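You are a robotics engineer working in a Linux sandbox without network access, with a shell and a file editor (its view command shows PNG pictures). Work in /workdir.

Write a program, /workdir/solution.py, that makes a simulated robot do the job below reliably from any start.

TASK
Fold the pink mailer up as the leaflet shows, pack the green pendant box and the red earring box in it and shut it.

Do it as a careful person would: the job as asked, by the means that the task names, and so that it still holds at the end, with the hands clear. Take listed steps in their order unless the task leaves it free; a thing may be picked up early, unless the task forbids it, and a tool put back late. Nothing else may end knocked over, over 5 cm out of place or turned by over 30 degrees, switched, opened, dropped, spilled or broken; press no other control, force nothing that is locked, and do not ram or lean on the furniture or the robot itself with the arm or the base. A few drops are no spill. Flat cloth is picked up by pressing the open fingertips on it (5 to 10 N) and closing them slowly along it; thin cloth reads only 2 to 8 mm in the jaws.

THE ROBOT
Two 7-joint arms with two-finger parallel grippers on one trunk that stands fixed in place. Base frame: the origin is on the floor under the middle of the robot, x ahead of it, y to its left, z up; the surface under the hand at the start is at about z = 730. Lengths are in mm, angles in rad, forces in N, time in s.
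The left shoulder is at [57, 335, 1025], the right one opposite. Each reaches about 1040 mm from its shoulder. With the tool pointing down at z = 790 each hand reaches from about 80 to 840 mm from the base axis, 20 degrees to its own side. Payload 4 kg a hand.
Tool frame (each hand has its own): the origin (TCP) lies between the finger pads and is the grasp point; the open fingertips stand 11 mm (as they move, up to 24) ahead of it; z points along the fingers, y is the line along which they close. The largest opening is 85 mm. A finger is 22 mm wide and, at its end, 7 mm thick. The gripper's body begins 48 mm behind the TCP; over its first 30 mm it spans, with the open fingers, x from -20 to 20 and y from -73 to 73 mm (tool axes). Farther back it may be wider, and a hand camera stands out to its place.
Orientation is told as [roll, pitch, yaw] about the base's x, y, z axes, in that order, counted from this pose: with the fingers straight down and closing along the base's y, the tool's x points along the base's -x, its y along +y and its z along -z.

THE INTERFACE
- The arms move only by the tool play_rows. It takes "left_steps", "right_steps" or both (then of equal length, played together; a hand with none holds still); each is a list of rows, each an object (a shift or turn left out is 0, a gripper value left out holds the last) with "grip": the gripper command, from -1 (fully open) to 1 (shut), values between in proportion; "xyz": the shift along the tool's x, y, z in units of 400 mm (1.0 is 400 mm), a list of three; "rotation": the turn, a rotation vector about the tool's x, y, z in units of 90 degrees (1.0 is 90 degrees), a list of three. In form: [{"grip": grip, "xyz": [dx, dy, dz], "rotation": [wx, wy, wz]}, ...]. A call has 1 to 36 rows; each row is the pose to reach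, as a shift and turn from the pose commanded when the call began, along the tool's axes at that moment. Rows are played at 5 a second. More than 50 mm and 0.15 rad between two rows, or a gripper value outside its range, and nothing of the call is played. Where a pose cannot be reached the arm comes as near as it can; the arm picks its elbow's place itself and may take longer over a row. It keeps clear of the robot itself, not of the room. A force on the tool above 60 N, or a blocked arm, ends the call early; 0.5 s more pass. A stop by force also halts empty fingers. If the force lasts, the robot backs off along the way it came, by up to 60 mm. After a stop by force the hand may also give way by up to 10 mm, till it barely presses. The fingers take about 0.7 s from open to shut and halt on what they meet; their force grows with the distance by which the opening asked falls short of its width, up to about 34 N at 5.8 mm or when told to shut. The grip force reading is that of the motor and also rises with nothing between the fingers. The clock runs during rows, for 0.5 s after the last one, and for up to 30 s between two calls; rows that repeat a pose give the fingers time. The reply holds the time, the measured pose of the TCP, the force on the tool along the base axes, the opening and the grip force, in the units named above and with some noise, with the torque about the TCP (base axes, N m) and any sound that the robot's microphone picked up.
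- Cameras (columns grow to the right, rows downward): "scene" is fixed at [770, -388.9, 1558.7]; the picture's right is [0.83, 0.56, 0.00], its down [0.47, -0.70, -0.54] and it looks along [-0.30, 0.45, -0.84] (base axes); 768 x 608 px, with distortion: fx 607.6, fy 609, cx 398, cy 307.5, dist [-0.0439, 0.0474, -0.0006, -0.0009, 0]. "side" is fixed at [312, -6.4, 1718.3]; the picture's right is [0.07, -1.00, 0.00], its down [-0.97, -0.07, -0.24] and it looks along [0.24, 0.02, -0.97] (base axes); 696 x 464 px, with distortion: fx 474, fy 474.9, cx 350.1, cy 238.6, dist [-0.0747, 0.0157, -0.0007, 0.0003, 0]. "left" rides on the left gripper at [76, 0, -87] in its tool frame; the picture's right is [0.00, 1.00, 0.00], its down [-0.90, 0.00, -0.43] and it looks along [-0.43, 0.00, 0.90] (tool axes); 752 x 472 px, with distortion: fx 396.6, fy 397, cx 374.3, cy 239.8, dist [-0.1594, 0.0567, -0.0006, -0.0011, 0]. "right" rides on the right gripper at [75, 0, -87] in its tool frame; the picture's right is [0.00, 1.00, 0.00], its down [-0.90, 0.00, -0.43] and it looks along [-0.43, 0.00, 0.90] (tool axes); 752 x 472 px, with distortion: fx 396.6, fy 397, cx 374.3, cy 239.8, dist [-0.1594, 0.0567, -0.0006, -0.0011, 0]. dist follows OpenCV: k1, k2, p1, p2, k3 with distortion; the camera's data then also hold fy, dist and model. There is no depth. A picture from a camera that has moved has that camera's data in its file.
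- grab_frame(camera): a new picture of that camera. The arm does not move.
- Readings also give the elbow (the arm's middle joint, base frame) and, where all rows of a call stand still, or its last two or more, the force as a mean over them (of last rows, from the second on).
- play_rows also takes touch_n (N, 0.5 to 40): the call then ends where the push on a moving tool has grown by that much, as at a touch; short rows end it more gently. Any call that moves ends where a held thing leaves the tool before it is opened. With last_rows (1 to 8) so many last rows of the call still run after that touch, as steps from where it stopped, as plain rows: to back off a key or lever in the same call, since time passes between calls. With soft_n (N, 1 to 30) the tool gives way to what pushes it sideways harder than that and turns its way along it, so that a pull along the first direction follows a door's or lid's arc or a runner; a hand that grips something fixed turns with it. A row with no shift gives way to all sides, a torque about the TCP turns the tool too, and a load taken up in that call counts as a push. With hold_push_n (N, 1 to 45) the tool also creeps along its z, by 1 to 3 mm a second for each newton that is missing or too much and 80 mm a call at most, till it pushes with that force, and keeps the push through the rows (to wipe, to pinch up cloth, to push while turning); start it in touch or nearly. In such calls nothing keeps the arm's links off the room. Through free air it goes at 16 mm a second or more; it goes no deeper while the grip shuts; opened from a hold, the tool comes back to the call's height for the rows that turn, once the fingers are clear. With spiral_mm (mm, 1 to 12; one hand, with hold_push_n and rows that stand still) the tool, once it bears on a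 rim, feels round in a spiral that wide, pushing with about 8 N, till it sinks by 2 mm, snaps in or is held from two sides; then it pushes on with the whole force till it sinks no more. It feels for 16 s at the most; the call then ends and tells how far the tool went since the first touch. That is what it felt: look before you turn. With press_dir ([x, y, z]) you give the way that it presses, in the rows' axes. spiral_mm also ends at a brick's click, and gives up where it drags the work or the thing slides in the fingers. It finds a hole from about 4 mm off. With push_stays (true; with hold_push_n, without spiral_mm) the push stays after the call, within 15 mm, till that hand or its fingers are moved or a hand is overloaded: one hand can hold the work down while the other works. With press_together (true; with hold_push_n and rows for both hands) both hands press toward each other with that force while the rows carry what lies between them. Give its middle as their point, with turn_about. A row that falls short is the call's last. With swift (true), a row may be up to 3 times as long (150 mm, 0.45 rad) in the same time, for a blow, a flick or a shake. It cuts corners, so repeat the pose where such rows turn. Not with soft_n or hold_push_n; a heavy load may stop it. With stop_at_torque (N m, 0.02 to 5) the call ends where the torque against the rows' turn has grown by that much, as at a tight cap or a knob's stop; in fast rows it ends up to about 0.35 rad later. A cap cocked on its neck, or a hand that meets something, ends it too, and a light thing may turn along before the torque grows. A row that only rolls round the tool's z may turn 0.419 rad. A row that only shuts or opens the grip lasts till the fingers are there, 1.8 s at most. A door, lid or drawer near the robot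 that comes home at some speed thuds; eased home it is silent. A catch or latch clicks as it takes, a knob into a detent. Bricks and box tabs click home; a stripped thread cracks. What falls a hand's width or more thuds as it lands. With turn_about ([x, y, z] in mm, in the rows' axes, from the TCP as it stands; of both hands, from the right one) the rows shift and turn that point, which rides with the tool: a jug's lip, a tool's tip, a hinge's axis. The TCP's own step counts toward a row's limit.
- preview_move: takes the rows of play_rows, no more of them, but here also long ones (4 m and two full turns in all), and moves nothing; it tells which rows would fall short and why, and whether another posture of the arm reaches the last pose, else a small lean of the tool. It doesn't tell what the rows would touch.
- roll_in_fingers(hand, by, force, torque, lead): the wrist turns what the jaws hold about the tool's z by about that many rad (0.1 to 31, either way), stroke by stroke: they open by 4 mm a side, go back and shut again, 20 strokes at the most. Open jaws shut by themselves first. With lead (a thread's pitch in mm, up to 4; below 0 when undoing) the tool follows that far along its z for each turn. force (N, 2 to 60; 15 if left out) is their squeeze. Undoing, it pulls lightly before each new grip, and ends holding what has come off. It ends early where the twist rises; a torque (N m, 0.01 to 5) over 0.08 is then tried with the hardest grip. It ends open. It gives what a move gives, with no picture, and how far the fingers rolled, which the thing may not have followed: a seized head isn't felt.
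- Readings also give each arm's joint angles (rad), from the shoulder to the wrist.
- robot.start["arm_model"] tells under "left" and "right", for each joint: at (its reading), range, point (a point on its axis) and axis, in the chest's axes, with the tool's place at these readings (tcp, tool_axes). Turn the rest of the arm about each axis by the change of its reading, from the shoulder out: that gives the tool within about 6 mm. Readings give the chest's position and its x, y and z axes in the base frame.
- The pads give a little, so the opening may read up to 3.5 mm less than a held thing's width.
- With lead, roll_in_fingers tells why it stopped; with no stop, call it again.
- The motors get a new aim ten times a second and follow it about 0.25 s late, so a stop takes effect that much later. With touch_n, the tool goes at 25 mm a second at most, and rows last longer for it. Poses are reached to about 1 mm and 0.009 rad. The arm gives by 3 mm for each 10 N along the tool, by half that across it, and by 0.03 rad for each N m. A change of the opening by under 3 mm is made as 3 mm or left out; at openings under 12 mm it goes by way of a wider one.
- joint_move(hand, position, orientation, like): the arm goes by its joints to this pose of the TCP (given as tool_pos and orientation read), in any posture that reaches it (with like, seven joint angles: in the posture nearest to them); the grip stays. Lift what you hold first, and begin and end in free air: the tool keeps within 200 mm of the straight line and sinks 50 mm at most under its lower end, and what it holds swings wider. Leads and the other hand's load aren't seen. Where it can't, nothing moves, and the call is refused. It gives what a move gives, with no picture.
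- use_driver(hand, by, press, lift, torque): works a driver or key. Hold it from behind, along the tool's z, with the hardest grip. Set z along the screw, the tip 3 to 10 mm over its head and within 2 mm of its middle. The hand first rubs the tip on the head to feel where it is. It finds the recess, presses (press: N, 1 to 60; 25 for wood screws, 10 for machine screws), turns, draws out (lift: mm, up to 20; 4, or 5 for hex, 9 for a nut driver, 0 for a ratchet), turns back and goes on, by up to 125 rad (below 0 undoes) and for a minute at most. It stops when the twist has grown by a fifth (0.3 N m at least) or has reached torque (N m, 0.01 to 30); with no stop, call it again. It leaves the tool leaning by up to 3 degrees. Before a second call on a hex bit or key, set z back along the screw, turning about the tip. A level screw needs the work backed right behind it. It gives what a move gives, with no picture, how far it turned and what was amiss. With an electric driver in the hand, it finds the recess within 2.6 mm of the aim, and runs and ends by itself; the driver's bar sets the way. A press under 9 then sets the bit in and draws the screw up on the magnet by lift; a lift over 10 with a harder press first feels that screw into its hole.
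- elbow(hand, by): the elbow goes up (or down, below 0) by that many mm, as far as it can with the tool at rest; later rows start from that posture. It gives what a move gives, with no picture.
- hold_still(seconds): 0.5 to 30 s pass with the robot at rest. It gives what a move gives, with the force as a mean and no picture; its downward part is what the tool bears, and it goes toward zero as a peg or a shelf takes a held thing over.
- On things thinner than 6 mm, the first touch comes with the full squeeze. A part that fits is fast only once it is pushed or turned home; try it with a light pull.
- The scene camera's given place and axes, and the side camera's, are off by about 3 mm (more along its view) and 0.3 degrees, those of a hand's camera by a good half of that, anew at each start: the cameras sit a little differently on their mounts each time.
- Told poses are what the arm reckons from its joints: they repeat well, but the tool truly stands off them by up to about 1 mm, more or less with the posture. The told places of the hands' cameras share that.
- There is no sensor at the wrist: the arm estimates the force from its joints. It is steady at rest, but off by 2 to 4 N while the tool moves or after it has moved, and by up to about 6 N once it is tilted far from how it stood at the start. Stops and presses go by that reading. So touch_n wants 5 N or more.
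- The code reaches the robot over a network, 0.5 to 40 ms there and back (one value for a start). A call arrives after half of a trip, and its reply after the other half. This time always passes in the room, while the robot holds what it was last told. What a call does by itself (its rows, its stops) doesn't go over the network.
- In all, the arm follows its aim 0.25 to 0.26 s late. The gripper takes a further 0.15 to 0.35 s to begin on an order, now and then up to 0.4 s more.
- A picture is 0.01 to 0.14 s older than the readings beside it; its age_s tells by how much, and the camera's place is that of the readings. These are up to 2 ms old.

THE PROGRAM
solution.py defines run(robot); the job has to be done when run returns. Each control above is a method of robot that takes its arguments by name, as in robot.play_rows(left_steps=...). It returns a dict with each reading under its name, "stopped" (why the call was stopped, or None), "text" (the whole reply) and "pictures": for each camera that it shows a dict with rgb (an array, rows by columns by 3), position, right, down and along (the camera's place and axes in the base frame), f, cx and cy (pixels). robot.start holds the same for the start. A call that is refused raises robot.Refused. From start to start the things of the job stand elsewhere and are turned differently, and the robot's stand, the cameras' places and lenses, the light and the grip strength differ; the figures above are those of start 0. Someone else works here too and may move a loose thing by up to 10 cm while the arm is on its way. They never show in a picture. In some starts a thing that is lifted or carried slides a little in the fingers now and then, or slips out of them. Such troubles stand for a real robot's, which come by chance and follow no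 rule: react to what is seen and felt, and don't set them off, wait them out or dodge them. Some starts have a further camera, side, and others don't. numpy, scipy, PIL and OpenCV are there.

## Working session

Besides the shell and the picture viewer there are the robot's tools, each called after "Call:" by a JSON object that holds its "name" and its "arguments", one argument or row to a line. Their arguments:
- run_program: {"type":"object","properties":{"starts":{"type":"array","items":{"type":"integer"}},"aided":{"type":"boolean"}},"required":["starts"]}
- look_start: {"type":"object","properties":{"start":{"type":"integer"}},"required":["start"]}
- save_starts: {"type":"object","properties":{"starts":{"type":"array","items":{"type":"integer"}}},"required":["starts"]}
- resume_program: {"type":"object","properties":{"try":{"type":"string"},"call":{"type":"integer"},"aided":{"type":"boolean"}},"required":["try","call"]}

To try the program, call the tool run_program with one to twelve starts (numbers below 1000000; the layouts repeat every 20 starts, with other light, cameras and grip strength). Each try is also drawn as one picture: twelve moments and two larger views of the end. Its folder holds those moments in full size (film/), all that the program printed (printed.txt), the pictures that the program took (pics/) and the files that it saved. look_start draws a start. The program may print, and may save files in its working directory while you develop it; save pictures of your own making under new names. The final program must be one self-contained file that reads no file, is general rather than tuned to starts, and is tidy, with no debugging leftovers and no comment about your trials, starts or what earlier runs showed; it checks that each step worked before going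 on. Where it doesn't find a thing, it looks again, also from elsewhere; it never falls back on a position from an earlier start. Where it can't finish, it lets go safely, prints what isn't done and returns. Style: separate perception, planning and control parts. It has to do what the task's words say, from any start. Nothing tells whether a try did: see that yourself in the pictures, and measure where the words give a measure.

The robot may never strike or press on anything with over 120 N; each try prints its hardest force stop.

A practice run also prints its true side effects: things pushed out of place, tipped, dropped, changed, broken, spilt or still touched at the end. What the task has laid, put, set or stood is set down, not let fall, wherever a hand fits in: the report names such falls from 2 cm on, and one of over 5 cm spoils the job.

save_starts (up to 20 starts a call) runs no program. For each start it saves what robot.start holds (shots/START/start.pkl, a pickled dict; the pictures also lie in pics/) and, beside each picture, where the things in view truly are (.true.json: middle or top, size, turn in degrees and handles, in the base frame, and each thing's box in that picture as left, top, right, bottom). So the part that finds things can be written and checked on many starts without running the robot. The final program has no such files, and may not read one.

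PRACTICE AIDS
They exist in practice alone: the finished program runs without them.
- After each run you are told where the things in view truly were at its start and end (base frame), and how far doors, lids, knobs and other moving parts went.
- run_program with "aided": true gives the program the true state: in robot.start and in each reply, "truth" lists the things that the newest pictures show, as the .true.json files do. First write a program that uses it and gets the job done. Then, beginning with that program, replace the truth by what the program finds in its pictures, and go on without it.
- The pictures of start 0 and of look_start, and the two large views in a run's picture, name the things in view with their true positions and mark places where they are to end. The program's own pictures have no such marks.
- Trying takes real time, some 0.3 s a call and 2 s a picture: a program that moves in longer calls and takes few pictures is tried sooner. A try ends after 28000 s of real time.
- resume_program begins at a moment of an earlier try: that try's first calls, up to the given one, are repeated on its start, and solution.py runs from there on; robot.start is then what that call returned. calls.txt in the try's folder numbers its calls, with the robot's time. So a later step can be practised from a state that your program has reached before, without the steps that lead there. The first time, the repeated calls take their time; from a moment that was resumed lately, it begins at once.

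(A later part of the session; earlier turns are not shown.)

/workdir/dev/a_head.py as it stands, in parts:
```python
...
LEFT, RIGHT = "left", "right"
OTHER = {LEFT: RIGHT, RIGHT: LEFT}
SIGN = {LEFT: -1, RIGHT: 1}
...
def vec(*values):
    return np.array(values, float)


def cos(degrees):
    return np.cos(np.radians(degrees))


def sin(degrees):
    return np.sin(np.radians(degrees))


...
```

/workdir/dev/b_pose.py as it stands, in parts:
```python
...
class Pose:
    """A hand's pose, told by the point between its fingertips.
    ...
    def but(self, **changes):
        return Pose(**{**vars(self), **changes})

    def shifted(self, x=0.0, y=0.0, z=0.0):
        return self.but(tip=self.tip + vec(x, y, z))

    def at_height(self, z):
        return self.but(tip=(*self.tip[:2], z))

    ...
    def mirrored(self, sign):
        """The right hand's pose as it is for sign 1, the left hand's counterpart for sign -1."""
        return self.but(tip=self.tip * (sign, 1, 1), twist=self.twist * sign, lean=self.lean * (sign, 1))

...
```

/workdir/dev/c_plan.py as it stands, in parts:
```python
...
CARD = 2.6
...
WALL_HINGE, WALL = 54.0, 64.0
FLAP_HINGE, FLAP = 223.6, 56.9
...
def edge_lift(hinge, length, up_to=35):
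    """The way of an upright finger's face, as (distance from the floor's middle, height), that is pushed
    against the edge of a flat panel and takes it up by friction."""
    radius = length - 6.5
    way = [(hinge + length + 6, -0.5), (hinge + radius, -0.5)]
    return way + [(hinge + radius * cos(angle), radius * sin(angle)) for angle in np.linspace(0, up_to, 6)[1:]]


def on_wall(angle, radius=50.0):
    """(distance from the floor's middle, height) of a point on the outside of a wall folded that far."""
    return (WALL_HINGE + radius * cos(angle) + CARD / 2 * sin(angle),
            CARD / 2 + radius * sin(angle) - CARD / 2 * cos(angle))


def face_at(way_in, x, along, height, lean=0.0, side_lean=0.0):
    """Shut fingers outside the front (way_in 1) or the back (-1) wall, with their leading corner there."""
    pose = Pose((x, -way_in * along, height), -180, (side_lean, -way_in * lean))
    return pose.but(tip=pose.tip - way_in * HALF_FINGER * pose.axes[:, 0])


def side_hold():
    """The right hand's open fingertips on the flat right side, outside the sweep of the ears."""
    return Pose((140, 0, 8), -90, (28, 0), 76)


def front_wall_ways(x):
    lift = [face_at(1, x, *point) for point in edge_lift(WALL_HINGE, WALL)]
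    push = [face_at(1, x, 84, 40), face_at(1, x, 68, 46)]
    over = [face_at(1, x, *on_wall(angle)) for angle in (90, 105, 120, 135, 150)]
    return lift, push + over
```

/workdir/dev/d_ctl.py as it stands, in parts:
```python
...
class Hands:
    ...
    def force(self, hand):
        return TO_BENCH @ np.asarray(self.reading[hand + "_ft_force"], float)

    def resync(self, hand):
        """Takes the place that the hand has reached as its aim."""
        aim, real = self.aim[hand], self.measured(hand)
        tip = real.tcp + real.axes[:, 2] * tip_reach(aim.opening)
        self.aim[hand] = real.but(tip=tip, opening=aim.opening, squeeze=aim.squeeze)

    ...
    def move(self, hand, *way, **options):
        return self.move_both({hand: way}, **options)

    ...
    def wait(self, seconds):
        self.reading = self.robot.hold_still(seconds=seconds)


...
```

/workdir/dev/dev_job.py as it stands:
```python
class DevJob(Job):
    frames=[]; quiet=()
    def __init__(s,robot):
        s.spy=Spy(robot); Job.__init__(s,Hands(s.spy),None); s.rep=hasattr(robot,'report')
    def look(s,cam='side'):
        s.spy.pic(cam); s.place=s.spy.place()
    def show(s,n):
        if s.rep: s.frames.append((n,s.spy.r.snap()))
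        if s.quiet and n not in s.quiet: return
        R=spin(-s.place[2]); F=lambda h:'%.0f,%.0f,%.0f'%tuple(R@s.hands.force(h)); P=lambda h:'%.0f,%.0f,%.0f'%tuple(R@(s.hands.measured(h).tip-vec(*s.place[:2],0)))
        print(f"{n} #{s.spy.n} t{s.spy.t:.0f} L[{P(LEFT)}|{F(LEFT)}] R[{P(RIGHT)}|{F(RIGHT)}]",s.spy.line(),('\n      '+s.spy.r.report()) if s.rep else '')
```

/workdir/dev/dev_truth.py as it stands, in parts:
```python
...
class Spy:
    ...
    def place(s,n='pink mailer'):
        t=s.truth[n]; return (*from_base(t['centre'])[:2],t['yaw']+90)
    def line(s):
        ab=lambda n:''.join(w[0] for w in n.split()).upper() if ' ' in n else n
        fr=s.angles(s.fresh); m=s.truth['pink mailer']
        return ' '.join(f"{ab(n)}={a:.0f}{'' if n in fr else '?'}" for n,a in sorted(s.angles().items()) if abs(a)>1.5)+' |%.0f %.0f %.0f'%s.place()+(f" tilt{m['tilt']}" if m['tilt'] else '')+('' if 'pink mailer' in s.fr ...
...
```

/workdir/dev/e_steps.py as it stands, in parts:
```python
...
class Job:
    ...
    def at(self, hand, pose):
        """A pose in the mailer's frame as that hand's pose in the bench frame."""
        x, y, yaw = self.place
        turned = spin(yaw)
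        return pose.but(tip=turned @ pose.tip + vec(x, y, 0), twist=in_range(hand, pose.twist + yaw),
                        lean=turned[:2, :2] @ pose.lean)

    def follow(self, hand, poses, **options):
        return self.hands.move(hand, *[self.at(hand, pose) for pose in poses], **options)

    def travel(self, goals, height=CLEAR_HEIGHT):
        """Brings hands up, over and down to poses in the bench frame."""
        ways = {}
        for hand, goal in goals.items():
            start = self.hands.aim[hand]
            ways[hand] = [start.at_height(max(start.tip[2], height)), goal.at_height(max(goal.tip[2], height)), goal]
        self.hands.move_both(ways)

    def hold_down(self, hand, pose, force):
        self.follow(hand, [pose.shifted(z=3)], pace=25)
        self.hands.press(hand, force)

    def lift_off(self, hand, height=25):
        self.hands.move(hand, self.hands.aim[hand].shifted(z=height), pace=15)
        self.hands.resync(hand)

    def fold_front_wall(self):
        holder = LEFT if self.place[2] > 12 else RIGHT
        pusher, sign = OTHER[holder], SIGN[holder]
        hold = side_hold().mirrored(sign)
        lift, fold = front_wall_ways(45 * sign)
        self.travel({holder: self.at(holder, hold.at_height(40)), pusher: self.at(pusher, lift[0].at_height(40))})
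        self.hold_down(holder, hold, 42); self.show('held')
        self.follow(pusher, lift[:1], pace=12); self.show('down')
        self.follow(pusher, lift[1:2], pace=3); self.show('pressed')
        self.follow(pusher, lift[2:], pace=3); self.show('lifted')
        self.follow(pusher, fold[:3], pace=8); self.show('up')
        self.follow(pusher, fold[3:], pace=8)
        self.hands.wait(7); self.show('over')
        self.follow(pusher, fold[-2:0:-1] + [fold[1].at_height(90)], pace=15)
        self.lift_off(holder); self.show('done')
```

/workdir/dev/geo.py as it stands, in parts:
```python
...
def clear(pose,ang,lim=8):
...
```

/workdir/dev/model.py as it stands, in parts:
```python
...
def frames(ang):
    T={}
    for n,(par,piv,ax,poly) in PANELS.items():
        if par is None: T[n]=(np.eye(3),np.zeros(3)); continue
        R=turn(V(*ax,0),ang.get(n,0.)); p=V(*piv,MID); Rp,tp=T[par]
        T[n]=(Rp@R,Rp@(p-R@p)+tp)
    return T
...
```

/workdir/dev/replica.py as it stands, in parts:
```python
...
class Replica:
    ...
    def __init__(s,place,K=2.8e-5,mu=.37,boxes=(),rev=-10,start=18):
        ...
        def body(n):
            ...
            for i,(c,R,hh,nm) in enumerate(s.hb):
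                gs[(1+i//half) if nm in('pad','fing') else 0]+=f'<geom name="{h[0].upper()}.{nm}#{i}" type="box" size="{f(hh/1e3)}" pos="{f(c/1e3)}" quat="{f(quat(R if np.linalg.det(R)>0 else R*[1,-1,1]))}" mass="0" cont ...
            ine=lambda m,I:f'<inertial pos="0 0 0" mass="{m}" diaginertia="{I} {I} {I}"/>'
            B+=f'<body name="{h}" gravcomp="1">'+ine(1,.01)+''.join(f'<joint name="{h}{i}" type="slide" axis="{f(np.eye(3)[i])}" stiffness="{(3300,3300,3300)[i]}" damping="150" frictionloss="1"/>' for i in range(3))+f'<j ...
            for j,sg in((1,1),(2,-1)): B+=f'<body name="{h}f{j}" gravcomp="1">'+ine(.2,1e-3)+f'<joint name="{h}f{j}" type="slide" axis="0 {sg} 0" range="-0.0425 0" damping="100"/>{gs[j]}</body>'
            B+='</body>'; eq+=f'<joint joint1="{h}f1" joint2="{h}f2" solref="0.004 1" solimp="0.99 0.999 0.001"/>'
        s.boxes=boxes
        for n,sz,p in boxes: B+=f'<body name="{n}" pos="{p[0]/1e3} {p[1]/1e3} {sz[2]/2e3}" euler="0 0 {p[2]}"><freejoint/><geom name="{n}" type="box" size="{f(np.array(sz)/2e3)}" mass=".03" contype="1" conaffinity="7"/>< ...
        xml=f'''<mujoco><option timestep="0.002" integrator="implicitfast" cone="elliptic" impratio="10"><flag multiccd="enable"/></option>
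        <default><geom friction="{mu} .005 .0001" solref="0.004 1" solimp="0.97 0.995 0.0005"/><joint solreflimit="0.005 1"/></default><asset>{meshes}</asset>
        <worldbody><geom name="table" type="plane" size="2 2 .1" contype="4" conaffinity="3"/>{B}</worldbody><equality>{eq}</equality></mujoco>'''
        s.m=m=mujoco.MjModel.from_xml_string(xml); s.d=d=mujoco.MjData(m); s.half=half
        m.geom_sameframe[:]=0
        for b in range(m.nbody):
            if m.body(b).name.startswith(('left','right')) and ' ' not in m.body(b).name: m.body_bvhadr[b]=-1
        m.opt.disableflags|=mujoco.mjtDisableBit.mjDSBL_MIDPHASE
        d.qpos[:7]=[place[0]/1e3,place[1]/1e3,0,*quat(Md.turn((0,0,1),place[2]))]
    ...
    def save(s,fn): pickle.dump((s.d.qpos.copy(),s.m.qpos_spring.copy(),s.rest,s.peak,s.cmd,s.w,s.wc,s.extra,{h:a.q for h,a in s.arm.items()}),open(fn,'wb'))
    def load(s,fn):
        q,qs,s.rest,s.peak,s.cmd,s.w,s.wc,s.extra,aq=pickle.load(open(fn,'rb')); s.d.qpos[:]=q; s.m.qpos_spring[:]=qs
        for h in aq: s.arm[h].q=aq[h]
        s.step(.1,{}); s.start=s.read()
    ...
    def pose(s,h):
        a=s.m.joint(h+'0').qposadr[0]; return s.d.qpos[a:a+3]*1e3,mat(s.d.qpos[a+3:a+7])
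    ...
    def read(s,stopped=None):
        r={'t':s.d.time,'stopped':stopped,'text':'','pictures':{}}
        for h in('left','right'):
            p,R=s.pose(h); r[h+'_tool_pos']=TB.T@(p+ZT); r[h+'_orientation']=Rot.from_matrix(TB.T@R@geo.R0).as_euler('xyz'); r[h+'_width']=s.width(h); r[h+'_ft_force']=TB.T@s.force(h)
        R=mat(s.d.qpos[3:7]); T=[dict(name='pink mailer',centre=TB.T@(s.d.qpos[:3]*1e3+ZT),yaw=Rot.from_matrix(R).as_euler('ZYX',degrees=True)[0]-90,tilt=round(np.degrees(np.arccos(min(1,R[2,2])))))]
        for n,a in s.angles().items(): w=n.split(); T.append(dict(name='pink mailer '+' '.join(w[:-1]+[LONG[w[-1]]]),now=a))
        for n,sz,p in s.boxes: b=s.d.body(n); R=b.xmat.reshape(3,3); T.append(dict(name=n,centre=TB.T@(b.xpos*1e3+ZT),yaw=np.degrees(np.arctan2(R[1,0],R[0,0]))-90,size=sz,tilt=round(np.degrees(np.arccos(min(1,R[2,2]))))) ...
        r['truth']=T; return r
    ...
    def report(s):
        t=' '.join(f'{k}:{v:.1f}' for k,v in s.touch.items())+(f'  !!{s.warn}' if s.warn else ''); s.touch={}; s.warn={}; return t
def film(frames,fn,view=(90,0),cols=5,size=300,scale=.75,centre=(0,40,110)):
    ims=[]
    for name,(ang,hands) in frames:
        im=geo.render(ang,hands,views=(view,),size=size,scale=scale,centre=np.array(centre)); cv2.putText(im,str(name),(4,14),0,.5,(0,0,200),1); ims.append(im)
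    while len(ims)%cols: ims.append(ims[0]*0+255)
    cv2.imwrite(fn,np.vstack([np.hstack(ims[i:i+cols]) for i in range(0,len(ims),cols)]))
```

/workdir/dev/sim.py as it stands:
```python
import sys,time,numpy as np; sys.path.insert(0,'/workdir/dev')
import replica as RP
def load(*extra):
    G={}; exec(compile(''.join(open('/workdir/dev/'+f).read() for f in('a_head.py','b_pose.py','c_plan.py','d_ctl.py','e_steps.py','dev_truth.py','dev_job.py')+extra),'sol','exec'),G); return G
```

```bash
cd /workdir/dev; cat >> c_plan.py <<'E'

def chain_point(back, lid, flap=0.0, along_lid=104.6, along_flap=0.0):
    """(distance from the floor's middle, height) of a point on the lid or its flap."""
    point = vec(WALL_HINGE, CARD / 2)
    for length, angle in ((65, back), (along_lid, back + lid), (along_flap, back + lid + flap)):
        point += length * vec(cos(angle), sin(angle))
    return point


def back_wall_ways(x):
    lift = [face_at(-1, x, *point) for point in edge_lift(FLAP_HINGE, FLAP, 25)]
    rise = [face_at(-1, x, *chain_point(*angles, along_flap=FLAP) - (4, below), lean=lean)
            for angles, below, lean in (((7, 7, 22), 3, 0), ((15, 13, 20), 6, 0), ((24, 19, 18), 10, 5),
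                                        ((33, 24, 16), 16, 10), ((42, 28, 14), 25, 18))]
    down = [face_at(-1, x, *chain_point(back, lid, along_lid=along) + (2, 0), lean=25)
            for back, lid, along in ((52, 28, 90), (65, 24, 45), (76, 20, 10))]
    over = [face_at(-1, x, *on_wall(angle), lean=lean)
            for angle, lean in ((90, 25), (105, 20), (120, 12), (135, 5), (150, 0))]
    return lift, rise, down, over
E
cat >> e_steps.py <<'E'
    def slide_to(self, hand, goal):
        pinch = Pose((0, -57, 30), -90, opening=50).mirrored(SIGN[hand])
        self.travel({hand: self.at(hand, pinch)}, height=90)
        pinch = pinch.but(opening=CARD, squeeze=True)
        self.follow(hand, [pinch] * 6); self.show('pinched')
        start, way = vec(*self.place), []
        for share in np.linspace(0, 1, 7):
            self.place = start + share * (vec(*goal) - start)
            way.append(self.at(hand, pinch.shifted(z=4)))
        self.hands.move(hand, *way, self.at(hand, pinch), pace=12, turning=3); self.show('slid')
        free = pinch.but(opening=40, squeeze=False)
        self.follow(hand, [free] * 4 + [free.at_height(90)]); self.show('let go')

    def fold_back_wall(self):
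        holder, pusher = RIGHT, LEFT
        hold = side_hold()
        lift, rise, down, over = back_wall_ways(35)
        self.travel({holder: self.at(holder, hold.at_height(40)), pusher: self.at(pusher, lift[0].at_height(40))})
        self.hold_down(holder, hold, 42); self.show('held')
        self.follow(pusher, lift[:1], pace=12); self.show('down')
        self.follow(pusher, lift[1:], pace=3); self.show('lifted')
        for k, p in enumerate(rise + down + over):
            self.follow(pusher, [p], pace=10); self.show(f'p{k}')
        self.hands.wait(7); self.show('over')
        self.follow(pusher, over[-2::-1] + [over[0].shifted(y=40, z=10)], pace=15)
        self.lift_off(holder); self.show('done')

E
sed -i 's/impratio="10"/impratio="10" noslip_iterations="3"/' replica.py
cat > s1.py <<'E'
from sim import *
G=load(); t=time.time(); r=RP.Replica((-125,426,6)); j=G['DevJob'](r); j.look(); j.quiet=('done','let go'); j.fold_front_wall(); j.look(); j.slide_to('left',(-127,400,0)); r.save('/tmp/a2.pkl'); j.quiet=(); j.frames.clear()
j.look(); j.fold_back_wall(); r.save('/tmp/a3.pkl'); print(time.time()-t)
RP.film(j.frames[2:],'/workdir/view/a.png',cols=4,centre=(0,80,110))
E
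python3 s1.py
```

```text
done #12 t30 L[45,-79,90|-1,1,-1] R[140,0,32|-0,-0,-1] front=84 |-124 433 3 
      R.pad>right top:43.7 L.pad>table:6.6 L.pad>front:14.6 R.pad>right outer:22.1 floor>right front ear:53.3 floor>left front ear:53.3 right front ear>right outer:5.4 left front ear>left outer:5.6  !!{'hands': 10.37}
let go #17 t39 L[0,-57,90|1,-0,-1] R[141,41,32|-0,-0,-1] front=84 |-127 398 0 
      L.pad>front:64.1 L.knuck>front:18.9  !!{'hands': 13.93}
held #21 t46 L[35,297,40|-1,-1,1] R[140,0,7|0,1,42] front=84 |-127 398 -0 
      R.pad>right top:43.7  !!{'hands': 4.3}
down #22 t47 L[35,297,-0|-1,-1,2] R[140,0,7|0,1,42] front=84 |-127 398 -0 
      R.pad>right top:43.7 L.pad>table:1.8
lifted #23 t51 L[33,286,22|-6,19,1] R[141,-2,7|2,-6,42] flap=-10 front=84 lid=11 |-127 395 0 
      L.pad>table:6.7 R.pad>right top:44.5 L.pad>flap:19.8
p0 #24 t52 L[35,274,65|-1,4,-0] R[141,-2,7|2,-6,42] flap=10 front=84 lid=21 |-127 395 0 
      L.pad>flap:18.3 R.pad>right top:43.6
p1 #25 t54 L[35,255,103|-1,2,-1] R[140,-1,7|1,-4,42] back=9 flap=10 front=84 lid=25 |-128 395 1 
      L.pad>flap:2.6 R.pad>right top:44.5
p2 #26 t55 L[35,225,138|-1,2,-1] R[140,-1,7|-0,-3,42] back=19 flap=10 front=84 lid=29 |-128 395 1 
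      L.pad>flap:1.3 R.pad>right top:44.4
p3 #27 t57 L[35,189,161|-1,2,-1] R[140,-1,7|-1,-2,42] back=26 flap=10 front=84 lid=34 |-128 395 1 
      L.pad>flap:0.7 R.pad>right top:43.9
p4 #28 t58 L[35,151,171|-1,2,-1] R[140,-1,7|-1,-2,42] back=34 flap=9 front=84 lid=39 |-128 395 1 
      L.pad>flap:1.0 R.pad>right top:43.2
p5 #29 t60 L[35,122,137|-1,2,2] R[140,-0,7|-1,-2,42] back=34 flap=2 front=84 lid=53 |-128 395 1 
      L.pad>flap:1.6 R.pad>right top:44.4 L.pad>lid:2.0
p6 #30 t61 L[35,95,101|-1,2,2] R[140,-0,7|-1,-1,42] back=48 flap=2 front=84 lid=54 |-128 395 1 
      L.pad>lid:3.9 L.pad>flap:0.8 R.pad>right top:44.5
p7 #31 t62 L[35,82,71|-0,4,4] R[140,-0,7|-1,-1,42] back=68 flap=3 front=84 lid=44 |-128 395 1 
      L.pad>lid:7.3 R.pad>right top:44.1
p8 #32 t64 L[35,67,61|-0,9,46] R[140,-0,7|-0,-1,42] back=85 flap=3 front=84 lid=31 |-128 395 1 
      L.pad>lid:7.7 R.pad>right top:44.1 L.pad>back:46.5
p9 #33 t64 L[35,55,47|-0,7,4] R[140,-0,7|-0,-1,42] back=99 flap=3 front=84 lid=13 RW=-10 |-128 394 1 
      L.pad>back:48.7 R.pad>right top:43.7 R.cam>right wing:1.1 L.pad>lid:1.3
p10 #34 t65 L[35,44,45|-0,10,7] R[140,-1,7|-0,-2,42] back=112 flap=2 front=84 lid=-10 RW=-10 |-128 394 1 
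      L.pad>back:12.4 R.cam>right wing:2.3 R.pad>right top:43.9  !!{'hands': 33.15}
p11 #35 t66 L[33,35,41|-6,18,13] R[140,-3,7|1,-9,43] back=102 flap=3 front=84 lid=7 RW=-12 |-132 366 11 tilt1 
      L.pad>back:16.7 R.cam>right wing:16.4 R.pad>right top:45.2 L.block>lid:14.6 R.pad>right inner:2.2  !!{'hands': 16.78}
p12 #36 t67 L[34,26,31|-5,12,11] R[141,-3,8|6,-10,42] back=104 flap=3 front=84 lid=14 RW=-11 |-132 348 17 
      L.pad>back:10.9 L.block>lid:15.0 R.cam>right wing:15.7 R.pad>right top:43.6 R.pad>right inner:24.9  !!{'hands': 15.48}
over #37 t74 L[34,26,30|-4,12,10] R[142,-2,8|6,-7,43] back=105 flap=3 front=84 lid=12 RW=-11 |-131 349 17 
      L.pad>back:8.8 L.block>lid:6.4 R.cam>right wing:10.5 R.pad>right top:26.8 R.pad>right inner:21.3
done #39 t77 L[35,105,56|-1,-1,-1] R[141,-1,32|-0,0,-1] back=59 flap=2 front=84 lid=10 RW=-2 |-131 349 17 
      L.pad>back:7.1 L.block>lid:2.2 R.cam>right wing:9.2 R.pad>right top:20.7 R.pad>right inner:24.9 L.knuck>lid:0.6 L.block>flap:0.4  !!{'hands': 16.78}
37.31137752532959
```

View /workdir/view/a.png

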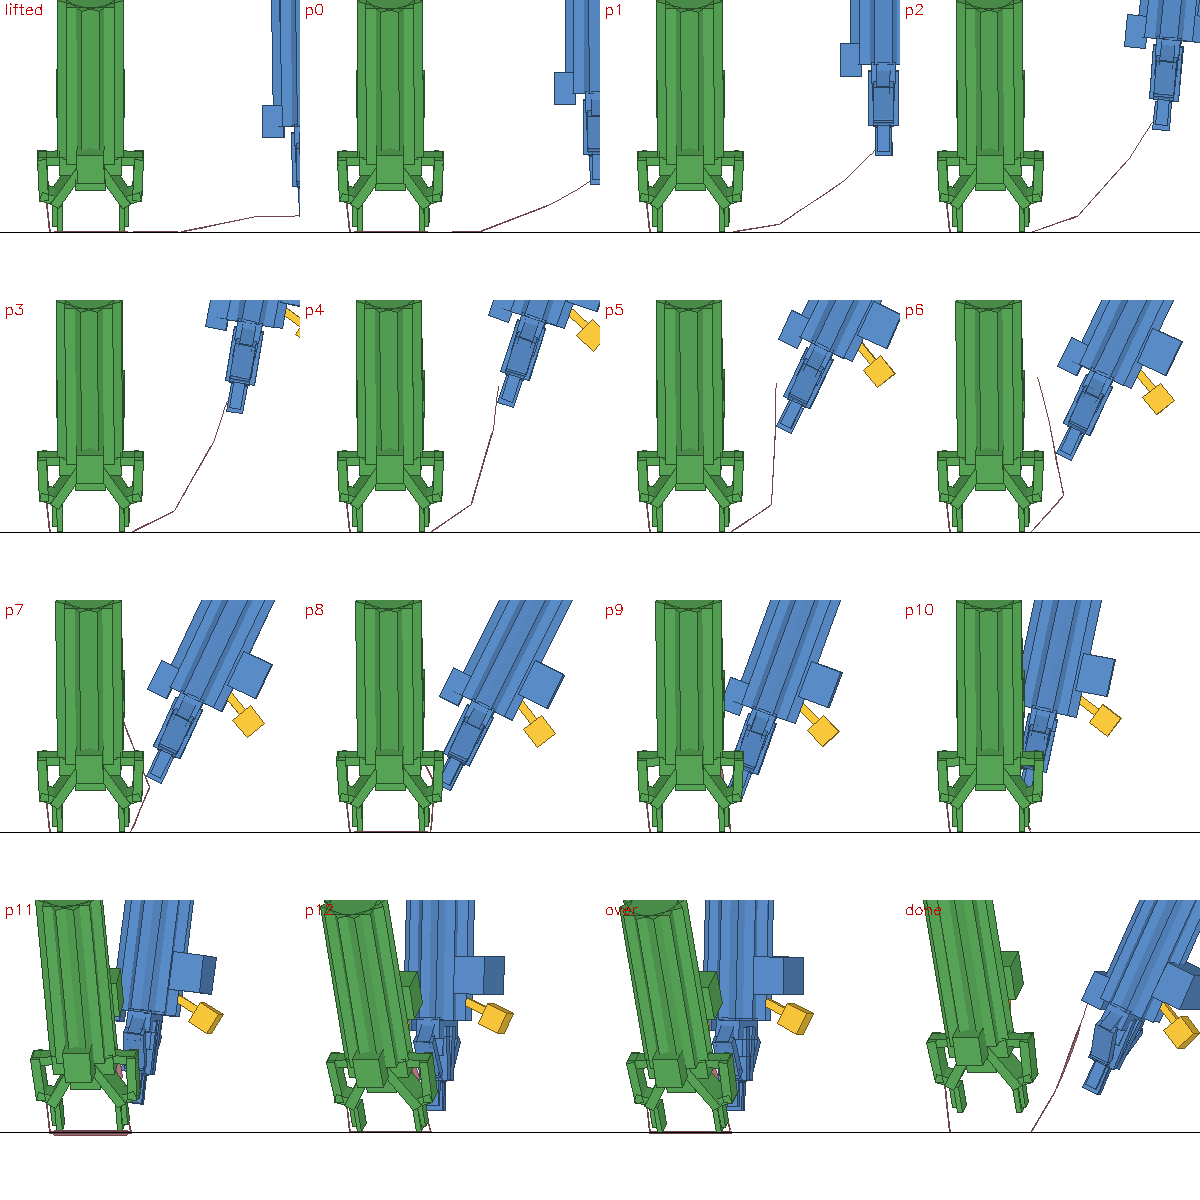

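```bash
cd /workdir/dev; python3 - <<'E'
s=open('c_plan.py').read()
s=s.replace("radius = length - 6.5","radius = length - 5.5")
s=s.replace('''push = [face_at(1, x, 84, 40), face_at(1, x, 68, 46)]
    over = [face_at(1, x, *on_wall(angle)) for angle in (90, 105, 120, 135, 150)]''','''away = -12 * np.sign(x)
    push = [face_at(1, x, 84, 40, side_lean=away / 2), face_at(1, x, 68, 46, side_lean=away)]
    over = [face_at(1, x, *on_wall(angle), side_lean=away) for angle in (90, 105, 120, 135, 148)]''')
s=s[:s.index('def back_wall_ways')]+'''def lid_raising_ways(x):
    lift = [face_at(-1, x, *point) for point in edge_lift(FLAP_HINGE, FLAP, 25)]
    rise = [face_at(-1, x, *chain_point(*angles, along_flap=FLAP) - (3, below), lean=lean)
            for angles, below, lean in (((2, 14, 15), 3, 0), ((10, 22, 10), 6, 0), ((20, 27, 10), 10, 5),
                                        ((28, 32, 10), 20, 12))]
    down = [face_at(-1, x, *chain_point(back, lid, along_lid=along) + (2, 0), lean=lean)
            for back, lid, along, lean in ((36, 36, 100, 22), (46, 34, 55, 30), (60, 26, 15, 33))]
    up = [face_at(-1, x, *on_wall(angle, 54), lean=33) for angle in (75, 90, 106)]
    return lift, rise + down + up


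def back_wall_ways(x):
    return [face_at(-1, x, *on_wall(angle), lean=lean, side_lean=-12)
            for angle, lean in ((45, 35), (60, 35), (75, 33), (90, 28), (105, 20), (120, 12), (135, 5), (148, 0))]
'''
open('c_plan.py','w').write(s)
s=open('e_steps.py').read()
s=s[:s.index('    def fold_back_wall')]+'''    def raise_lid(self):
        holder, pusher = RIGHT, LEFT
        hold = Pose((15, -25, CARD), 0, opening=60)
        lift, fold = lid_raising_ways(-15)
        self.travel({holder: self.at(holder, hold.at_height(75)), pusher: self.at(pusher, lift[0].at_height(40))})
        self.hold_down(holder, hold, 35); self.show('held')
        self.follow(pusher, lift[:1], pace=12); self.show('down')
        self.follow(pusher, lift[1:], pace=3); self.show('lifted')
        for k, p in enumerate(fold):
            self.follow(pusher, [p], pace=10); self.show(f'p{k}')
        self.hands.wait(4); self.show('over')
        self.follow(pusher, [fold[-2], fold[-3], back_wall_ways(-15)[0]], pace=15)
        self.lift_off(holder, 75); self.show('done')

    def fold_back_wall(self):
        holder, pusher = RIGHT, LEFT
        hold = Pose((145, 0, 8), -270, (25, 0), 76)
        fold = back_wall_ways(45)
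        self.travel({holder: self.at(holder, hold.at_height(40))}, height=90)
        self.hold_down(holder, hold, 42); self.show('held')
        for k, p in enumerate(fold):
            self.follow(pusher, [p], pace=10); self.show(f'q{k}')
        self.hands.wait(7); self.show('over')
        self.follow(pusher, fold[-2:1:-1] + [fold[2].shifted(y=30, z=10)], pace=15)
        self.lift_off(holder); self.show('done')

'''
s=s.replace("Pose((0, -57, 30), -90, opening=50)","Pose((0, -58, 36), -90, opening=50)")
open('e_steps.py','w').write(s)
E
cat > s1.py <<'E'
from sim import *
G=load(); t=time.time(); r=RP.Replica((-125,426,6)); j=G['DevJob'](r); j.look(); j.quiet=('done','let go'); j.fold_front_wall(); j.look(); j.slide_to('left',(-127,400,0)); r.save('/tmp/a2.pkl'); j.quiet=(); j.frames.clear()
j.look(); j.raise_lid(); j.look(); j.fold_back_wall(); r.save('/tmp/a3.pkl'); print(time.time()-t)
E
python3 s1.py | grep -v '^ *$' | sed 's/R.pad>\(floor\|right top\):[0-9.]*//; s/front=8. //'
```

```text
done #12 t30 L[45,-79,90|-1,1,-1] R[140,0,32|-0,-0,-1] |-124 433 4 
       L.pad>table:7.3 L.pad>front:13.4 R.pad>right outer:22.1 floor>right front ear:42.9 floor>left front ear:42.9 right front ear>right outer:4.8 left front ear>left outer:5.0  !!{'hands': 19.02}
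let go #17 t39 L[0,-58,90|0,-0,-1] R[141,41,32|-0,-0,-1] |-127 397 -0 
      L.pad>front:87.7  !!{'hands': 24.47}
held #21 t46 L[-15,297,40|1,-1,1] R[15,-25,3|1,1,35] |-127 397 -0 
        !!{'hands': 3.29}
down #22 t47 L[-15,297,-0|1,-1,2] R[15,-25,3|1,1,35] |-127 397 -0 
       L.pad>table:1.8
lifted #23 t51 L[-15,287,22|-1,19,1] R[15,-27,3|1,-6,35] flap=-10 lid=11 |-127 395 0 
      L.pad>table:2.9  L.pad>flap:21.3
p0 #24 t52 L[-15,278,59|-1,5,1] R[15,-27,3|1,-6,35] flap=14 lid=17 |-127 395 0 
       L.pad>flap:17.6
p1 #25 t53 L[-15,257,100|-1,1,-1] R[15,-27,3|1,-5,35] flap=2 lid=4 |-127 395 0 
       L.pad>flap:3.9
p2 #26 t55 L[-15,226,136|-1,1,-1] R[15,-27,3|1,-5,35] flap=2 lid=4 |-127 395 0 
      
p3 #27 t56 L[-15,191,153|-1,1,-1] R[15,-27,3|1,-5,35] flap=2 lid=4 |-127 395 0 
      
p4 #28 t58 L[-15,150,131|-1,1,1] R[15,-27,3|1,-5,35] flap=2 lid=4 |-127 395 0 
      
p5 #29 t59 L[-15,121,97|-1,1,1] R[15,-27,3|1,-5,35] flap=2 lid=4 |-127 395 0 
      
p6 #30 t61 L[-15,99,67|-1,1,1] R[15,-27,3|1,-5,35] flap=2 lid=4 |-127 395 0 
      
p7 #31 t62 L[-15,79,47|-1,1,1] R[15,-27,3|1,-5,35] flap=2 lid=4 |-127 395 0 
      
p8 #32 t63 L[-15,65,49|-1,1,-1] R[15,-27,3|1,-5,35] flap=2 lid=4 |-127 395 0 
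        !!{'hands': 39.42}
p9 #33 t63 L[-15,50,48|-1,1,1] R[15,-27,3|1,-5,35] flap=2 lid=4 |-127 395 0 
        !!{'hands': 26.8}
over #34 t67 L[-15,50,48|-1,1,1] R[15,-27,3|1,-5,35] flap=2 lid=4 |-127 395 0 
      
done #36 t70 L[-14,99,30|1,-1,1] R[15,-27,77|0,-0,-1] flap=2 lid=4 |-127 395 0 
        !!{'hands': 32.86}
held #41 t82 L[-14,101,30|1,-1,1] R[145,-0,7|-1,-1,42] flap=2 lid=4 RI=2 RT=-2 |-127 395 0 
      
q0 #42 t83 L[45,100,30|-1,1,1] R[145,-0,7|-1,-1,42] flap=2 lid=4 RI=2 RT=-2 |-127 395 0 
      
q1 #43 t84 L[45,89,37|-1,1,-1] R[145,-0,7|-1,-1,42] flap=2 lid=4 RI=2 RT=-2 |-127 395 0 
      
q2 #44 t85 L[45,78,43|-1,1,-1] R[145,-0,7|-1,-1,42] flap=2 lid=4 RI=2 RT=-2 |-127 395 0 
      
q3 #45 t86 L[45,65,46|-0,1,-1] R[145,-0,7|-1,-1,42] flap=2 lid=4 RI=2 RT=-2 |-127 395 0 
      
q4 #46 t87 L[46,53,46|0,1,-1] R[145,-0,7|-1,-1,42] flap=2 lid=4 RI=2 RT=-2 |-127 395 0 
      
q5 #47 t88 L[46,41,43|1,1,1] R[145,-0,7|-1,-1,42] flap=2 lid=4 RI=2 RT=-2 |-127 395 0 
      
q6 #48 t89 L[45,31,37|1,1,1] R[145,-0,7|-1,-1,42] flap=2 lid=4 RI=2 RT=-2 |-127 395 0 
      
q7 #49 t90 L[45,24,29|1,1,1] R[145,-0,7|-1,-1,42] flap=2 lid=4 RI=2 RT=-2 |-127 395 0 
      
over #50 t97 L[45,24,29|1,1,1] R[145,-0,7|-1,-1,42] flap=2 lid=4 RI=2 RT=-2 |-127 395 0 
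      
done #52 t100 L[45,107,53|-1,-1,-1] R[145,-0,32|-0,-0,-1] flap=2 lid=4 |-127 395 0 
      
32.21739053726196
```

```bash
cd /workdir/dev; python3 - <<'E'
s=open('c_plan.py').read()
s=s.replace("edge_lift(FLAP_HINGE, FLAP, 25)","edge_lift(FLAP_HINGE, FLAP)")
s=s.replace('''(((2, 14, 15), 3, 0), ((10, 22, 10), 6, 0), ((20, 27, 10), 10, 5),
                                        ((28, 32, 10), 20, 12))]''','''(((0, 0, 58), 12, 0), ((4, 14, 48), 14, 0), ((14, 24, 38), 16, 4),
                                        ((26, 30, 28), 22, 12))]''')
open('c_plan.py','w').write(s)
s=open('dev_job.py').read()
s=s.replace('''        print(f"{n} #''','''        if s.rep:
            ln=s.spy.line().split('|'); now=ln[0].split(); ch=[a for a in now if a not in getattr(s,'prev',())]; s.prev=now
            print(n,' '.join(ch),'|'+ln[1],' '.join(w for w in s.spy.r.report().replace(' ear','E').replace('right ','r').replace('left ','l').split(' ') if not(w[1:6]=='.pad>' and 30<float(w.split(':')[1])<47))); return
        print(f"{n} #''')
open('dev_job.py','w').write(s)
E
cat > s1.py <<'E'
from sim import *
G=load(); r=RP.Replica((0,0,0)); r.load('/tmp/a2.pkl'); j=G['DevJob'](r)
j.look(); j.raise_lid(); j.look(); j.fold_back_wall(); r.save('/tmp/a3.pkl')
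E
python3 s1.py
```

```text
held front=84 |-127 397 -0  !!{'hands': 3.01}
down  |-127 397 -0 
lifted flap=-10 lid=15 |-127 393 0 L.pad>flap:29.3
p0 flap=-11 lid=18 |-126 382 0 R.pad>floor:50.2
p1 back=4 flap=10 lid=26 |-126 382 0 L.pad>flap:28.4
p2 back=17 flap=8 lid=27 |-126 383 0 L.pad>flap:1.9
p3 back=26 flap=9 lid=32 |-126 383 0 L.pad>flap:0.8
p4 back=18 lid=54 |-126 383 0 L.pad>flap:2.6 L.foll>flap:2.9 L.knuck>flap:3.4
p5 back=33 lid=43 |-126 383 0 L.knuck>flap:4.4 L.pad>flap:2.7 L.pad>lid:2.0
p6 back=44 lid=40 |-126 383 0 L.pad>lid:3.9
p7 back=61 lid=27 |-126 383 0 L.pad>lid:6.3 L.pad>back:15.6
p8 back=74 |-126 383 0 L.pad>back:27.7 L.pad>lid:3.7  !!{'hands': 39.34}
p9 back=89 lid=9 |-126 383 0 R.body>flap:0.2 R.block>lid:1.8  !!{'hands': 26.65}
over lid=8 |-126 383 0 L.pad>back:5.8 R.block>lid:0.7
done back=53 lid=19 |-126 383 0 L.pad>back:3.9 L.block>flap:0.5  !!{'hands': 32.75}
held RI=2 RT=-2 |-126 383 0 L.block>lid:0.2
q0 back=56 lid=21 |-126 383 0 L.block>lid:0.4
q1 back=60 lid=22 |-126 383 0 L.block>lid:0.5 L.pad>back:0.2
q2 back=74 lid=17 |-126 383 0 L.pad>back:2.1 L.block>lid:0.4
q3 back=88 lid=18 RT=-2 |-126 383 1 L.pad>back:3.4
q4 back=103 |-126 383 1 L.pad>back:4.5
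q5 back=118 flap=2 lid=19 |-126 382 1 L.pad>back:5.2
q6 back=133 |-126 382 1 L.pad>back:5.7
q7 back=142 front=83 LBE=-4 lid=17 RBE=-4 |-126 382 1 floor>rbackE:71.3 floor>lbackE:71.4 L.pad>back:17.2 rbackE>router:5.9 lbackE>louter:6.3 front>rwing:0.4 front>lwing:0.4
over RBE=-5 |-125 381 1 floor>rbackE:74.2 floor>lbackE:74.3 front>rwing:0.5 front>lwing:0.5 L.pad>back:17.2 rbackE>router:5.9 lbackE>louter:6.7 front>lid:0.2
done back=84 front=84 |-125 381 1 floor>rbackE:63.7 floor>lbackE:63.7 L.pad>back:12.8 rbackE>router:4.3 lbackE>louter:4.7
```

```bash
cd /workdir/dev; python3 - <<'E'
s=open('c_plan.py').read()
s=s[:s.index('def side_hold')]+'''def side_hold(camera_out):
    """The right hand's open fingertips on the flat right side, outside the sweep of the ears."""
    return Pose((143, 0, 8), -270 if camera_out else -90, (27, 0), 76)


def front_lifting_ways(x):
    away = -12 * np.sign(x)
    lift = [face_at(1, x, *point) for point in edge_lift(WALL_HINGE, WALL)]
    push = [face_at(1, x, 84, 40, side_lean=away / 2), face_at(1, x, 68, 46, side_lean=away)]
    return lift, push + [face_at(1, x, *on_wall(angle), side_lean=away) for angle in (90, 102, 114)]


def front_pinch(floor, wall, opening=CARD, sunk=0.0):
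    """The left hand on the front wall, with the floor raised about its back edge and the wall at that
    angle to the table."""
    hinge = vec(WALL_HINGE, CARD / 2) + (2 * WALL_HINGE - sunk) * vec(-cos(floor), sin(floor))
    y, z = hinge + 33 * vec(-cos(wall), sin(wall))
    return Pose((-30, y, z), 90, (0, wall - 90), opening, squeeze=opening == CARD)


def overbending_way(way_in, x, leans):
    return [face_at(way_in, x, *on_wall(angle), lean=lean, side_lean=-12)
            for angle, lean in zip((60, 75, 90, 105, 120, 135, 147), leans)]
'''
open('c_plan.py','w').write(s)
s=open('e_steps.py').read()
s=s[:s.index('    def fold_front_wall')]+'''    def raise_front_wall(self):
        holder = LEFT if self.place[2] > 12 else RIGHT
        pusher, sign = OTHER[holder], SIGN[holder]
        hold = side_hold(False).mirrored(sign)
        lift, fold = front_lifting_ways(45 * sign)
        self.travel({holder: self.at(holder, hold.at_height(40)), pusher: self.at(pusher, lift[0].at_height(40))})
        self.hold_down(holder, hold, 42); self.show('held')
        self.follow(pusher, lift[:1], pace=12); self.show('down')
        self.follow(pusher, lift[1:2], pace=3); self.show('pressed')
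        self.follow(pusher, lift[2:], pace=3); self.show('lifted')
        self.follow(pusher, fold, pace=8)
        self.hands.wait(2); self.show('up')
        self.follow(pusher, fold[-2::-1] + [fold[0].shifted(y=-15), fold[0].shifted(y=-15, z=50)], pace=15)
        self.lift_off(holder); self.show('done')

    def slide_to(self, goal):
        hand = LEFT
        wide = front_pinch(0, 78, 60).shifted(y=-8, z=4)
        self.travel({hand: self.at(hand, wide), RIGHT: Pose((goal[0] + 260, goal[1] + 100, 170), -180, (25, 0))}, height=90)
        pinch = front_pinch(0, 78)
        self.follow(hand, [pinch.but(opening=30, squeeze=False)] * 2 + [pinch] * 5); self.show('pinched')
        start, way = vec(*self.place), []
        for share in np.linspace(0, 1, 7):
            self.place = start + share * (vec(*goal) - start)
            way.append(self.at(hand, pinch.shifted(z=4)))
        self.hands.move(hand, *way, self.at(hand, pinch), pace=12, turning=3); self.show('slid')

    def raise_back_wall(self):
        hold = Pose((50, 190, 5), -180, (28, 8))
        self.travel({RIGHT: self.at(RIGHT, hold.at_height(40))})
        self.hold_down(RIGHT, hold, 20); self.show('held')
        way = [front_pinch(floor, wall, sunk=sunk) for floor, wall, sunk in
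               ((0, 78, 0), (15, 85, 0), (30, 92, 0), (45, 99, 0.5), (60, 106, 1), (75, 112, 1.5), (90, 116, 2),
                (102, 118, 2), (115, 120, 2))]
        for k,p in enumerate(way[1:]):
            self.follow(LEFT, [p], pace=12); self.show(f'q{k}')
        self.hands.wait(5); self.show('over')
        self.follow(LEFT, way[-2:4:-1] + [front_pinch(66, 110)], pace=14); self.show('eased')
        self.follow(RIGHT, [hold.shifted(x=20, z=25), hold.shifted(x=150, z=50)], pace=25); self.hands.resync(RIGHT); self.show('off')
        self.follow(LEFT, [front_pinch(floor, 78 + floor / 2) for floor in (52, 39, 26, 13, 0)], pace=14); self.show('down')
        free = front_pinch(0, 78, 60).shifted(y=-8)
        self.follow(LEFT, [free] * 4 + [free.at_height(90)]); self.show('let go')

    def overbend_walls(self):
        holder, pusher = RIGHT, LEFT
        hold = side_hold(True)
        fold = overbending_way(1, 45, [0] * 7)
        ready = face_at(1, 45, 120, 30, side_lean=-12)
        self.travel({holder: self.at(holder, hold.at_height(40)), pusher: self.at(pusher, ready)}, height=90)
        self.hold_down(holder, hold, 42); self.show('held')
        self.follow(pusher, fold, pace=10)
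        self.hands.wait(7); self.show('front over')
        self.follow(pusher, fold[-2:0:-1] + [fold[1].at_height(90)], pace=15); self.show('front done')
        fold = overbending_way(-1, 45, (32, 32, 28, 20, 12, 5, 0))
        behind = face_at(-1, 45, 150, 130, lean=22, side_lean=-12)
        self.follow(pusher, [fold[1].at_height(250), behind.shifted(y=30).at_height(250).but(lean=(-12,0)), behind.shifted(y=20), behind], pace=40); self.show('behind')
        for k, p in enumerate([face_at(-1, 45, 105, 70, lean=30, side_lean=-12)] + fold):
            self.follow(pusher, [p], pace=10); self.show(f'p{k}')
        self.hands.wait(7); self.show('back over')
        self.follow(pusher, fold[-2:0:-1] + [fold[1].shifted(y=30, z=10)], pace=15)
        self.lift_off(holder); self.show('done')

'''
open('e_steps.py','w').write(s)
E
cat > s1.py <<'E'
from sim import *
G=load(); r=RP.Replica((-125,426,6)); j=G['DevJob'](r); j.look(); j.quiet=('done',); j.raise_front_wall(); j.quiet=(); j.look(); j.slide_to((-127,400,0)); j.raise_back_wall(); r.save('/tmp/a2.pkl')
j.look(); j.overbend_walls(); r.save('/tmp/a3.pkl')
E
python3 s1.py
```

```text
done front=62 |-125 430 5 L.pad>table:7.3 L.pad>front:12.2  !!{'hands': 27.46}
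pinched front=77 |-126 430 5 L.pad>front:98.3
slid front=78 |-129 400 -0 L.pad>front:100.6
held front=77 |-130 400 0 tilt1 L.pad>front:99.4 R.pad>lid:20.5
q0 back=9 front=72 lid=4 |-130 401 -0 tilt13 L.pad>front:68.1 R.pad>lid:28.6
q1 back=17 front=67 lid=8 |-129 408 -0 tilt26 L.pad>front:78.4 R.pad>lid:25.4
q2 back=24 front=63 lid=12 |-129 420 -0 tilt36 L.pad>front:94.2 R.pad>lid:29.1
q3 back=23 front=64 lid=20 |-128 440 -0 tilt42 L.pad>front:86.7
q4 back=27 lid=21 |-128 461 -0 tilt48 L.pad>front:88.7
q5 back=30 front=65 lid=20 |-128 488 -0 tilt51 L.pad>front:94.5
q6 back=49 front=59 lid=10 |-127 503 -0 tilt59 L.pad>front:81.7 R.pad>lid:25.0 R.pad>back:63.6
q7 back=52 front=64 lid=6 |-125 530 0 tilt55 L.pad>front:95.1 R.pad>back:65.4 R.pad>lid:26.8
over back=53 lid=5 |-124 530 1 tilt55 L.pad>front:79.9 R.pad>back:55.4
eased back=25 front=65 lid=19 |-124 448 0 tilt45 L.pad>front:91.3
off back=29 front=64 lid=14 |-123 448 0 tilt45 L.pad>front:101.9 R.pad>lid:1.0
down back=21 front=77 lid=8 |-125 401 0 L.pad>front:100.5
let go front=62 lid=7 |-126 408 -1 tilt21 
held lid=8 RI=2 RT=-2 |-127 401 -3 R.pad>rinner:19.5 R.pad>rtop:21.5
front over front=146 LFE=-6 RFE=-7 |-127 405 -4 R.pad>rtop:22.5 R.pad>rinner:21.1 L.pad>front:17.9 floor>rfrontE:88.6 floor>lfrontE:88.7 rfrontE>router:7.9 lfrontE>louter:9.9
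front done front=86 |-127 406 -4 floor>rfrontE:81.9 floor>lfrontE:82.1 L.pad>front:15.3 rfrontE>router:3.2 lfrontE>louter:4.3 R.pad>rtop:23.3 R.pad>rinner:20.2
behind  |-127 406 -4 R.pad>rtop:21.8 R.pad>rinner:19.8
p0  |-127 406 -4 R.pad>rtop:21.9 R.pad>rinner:19.8
p1 back=19 lid=6 |-127 406 -4 R.pad>rtop:21.9 R.pad>rinner:19.9 L.cam>flap:0.2
p2 back=21 lid=8 |-127 406 -4 R.pad>rtop:21.9 R.pad>rinner:19.8
p3  |-127 406 -4 R.pad>rtop:21.9 R.pad>rinner:19.7
p4  |-127 406 -4 R.pad>rtop:21.9 R.pad>rinner:19.7
p5  |-127 406 -4 R.pad>rtop:21.9 R.pad>rinner:19.7
p6  |-127 406 -4 R.pad>rtop:21.9 R.pad>rinner:19.7
p7  |-127 406 -4 R.pad>rtop:21.9 R.pad>rinner:19.7
back over  |-127 406 -4 R.pad>rtop:21.9 R.pad>rinner:19.7
done back=20 front=87 lid=7 |-127 407 -5 tilt16 R.pad>rtop:21.9 R.pad>rinner:19.8
```

```bash
cd /workdir/dev; cat > s1.py <<'E'
from sim import *
G=load(); r=RP.Replica((-125,426,6)); j=G['DevJob'](r); j.look(); j.quiet=('x',); j.raise_front_wall(); j.look(); j.slide_to((-127,400,0)); r.save('/tmp/a1.pkl'); j.frames.clear()
sh=j.show
def show(n): sh(n); print(n,np.round(r.force('left'),1),np.round(r.force('right'),1),np.round(r.pose('right')[0],1),np.round(r.d.body('lid').xmat.reshape(3,3)@[0,.19,0]+r.d.body('lid').xpos,4)*1e3)
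j.show=show
j.raise_back_wall()
E
python3 s1.py
```

```text
held [-0.1 -0.5  0.3] [ 0.7 -0.6 20. ] [-65.5 593.1  27.6] [-129.6  589.6   -0. ]
q0 [-0.5 -1.9 -0.9] [ 0.5 -0.  20. ] [-65.5 593.2  27.6] [-1.296e+02  5.899e+02 -1.000e-01]
q1 [-0.4 -2.8  0.6] [ 0.2  0.5 20. ] [-65.6 593.4  27.6] [-1.290e+02  5.922e+02 -1.000e-01]
q2 [ 0.2 -1.5  0.1] [ 0.3 -0.3 20. ] [-65.6 593.1  27.6] [-1.277e+02  5.990e+02 -1.000e-01]
q3 [ 0.3 -0.9 -0.2] [ 0.2 -1.2 19.3] [-65.6 592.8  27.4] [-1.274e+02  6.126e+02 -2.000e-01]
q4 [ 0.1 -1.1  0.2] [ 0.5 -1.3 20. ] [-65.5 592.8  27.6] [-127.4  629.6   -0. ]
q5 [ 0.1 -0.5 -0.1] [ 0.5 -1.6 18.8] [-65.5 592.7  27.2] [-1.277e+02  6.553e+02  1.000e-01]
q6 [ 0.5 -1.5 -1.4] [ 1.1  0.6 20.4] [-65.3 593.4  27.7] [-127.1  666.7   -0. ]
q7 [ 2.5  4.3 -8.5] [ 1.3 -3.9 24.8] [-65.3 592.   29. ] [-126.1  697.2    1.9]
over [ 1.5  4.9 -8.9] [-0.5 -3.1 24.1] [-65.8 592.3  28.8] [-126.1  698.2    3.1]
eased [-0.5  1.7 -1.7] [ 0.7 -3.2 19.9] [-65.4 592.3  27.6] [-1.255e+02  6.201e+02 -1.000e-01]
off [ 0.  -0.  -0.4] [-1. -1. -1.] [ 83.7 592.3  76.1] [-123.1  620.5    1.8]
down [ 0.1 -0.4  1.1] [-1. -1. -1.] [ 83.7 592.3  76.1] [-124.2  579.    57. ]
let go [ 0.3  1.  -1. ] [-1. -1. -1.] [ 83.8 592.3  76.1] [-122.   594.6    9. ]
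```

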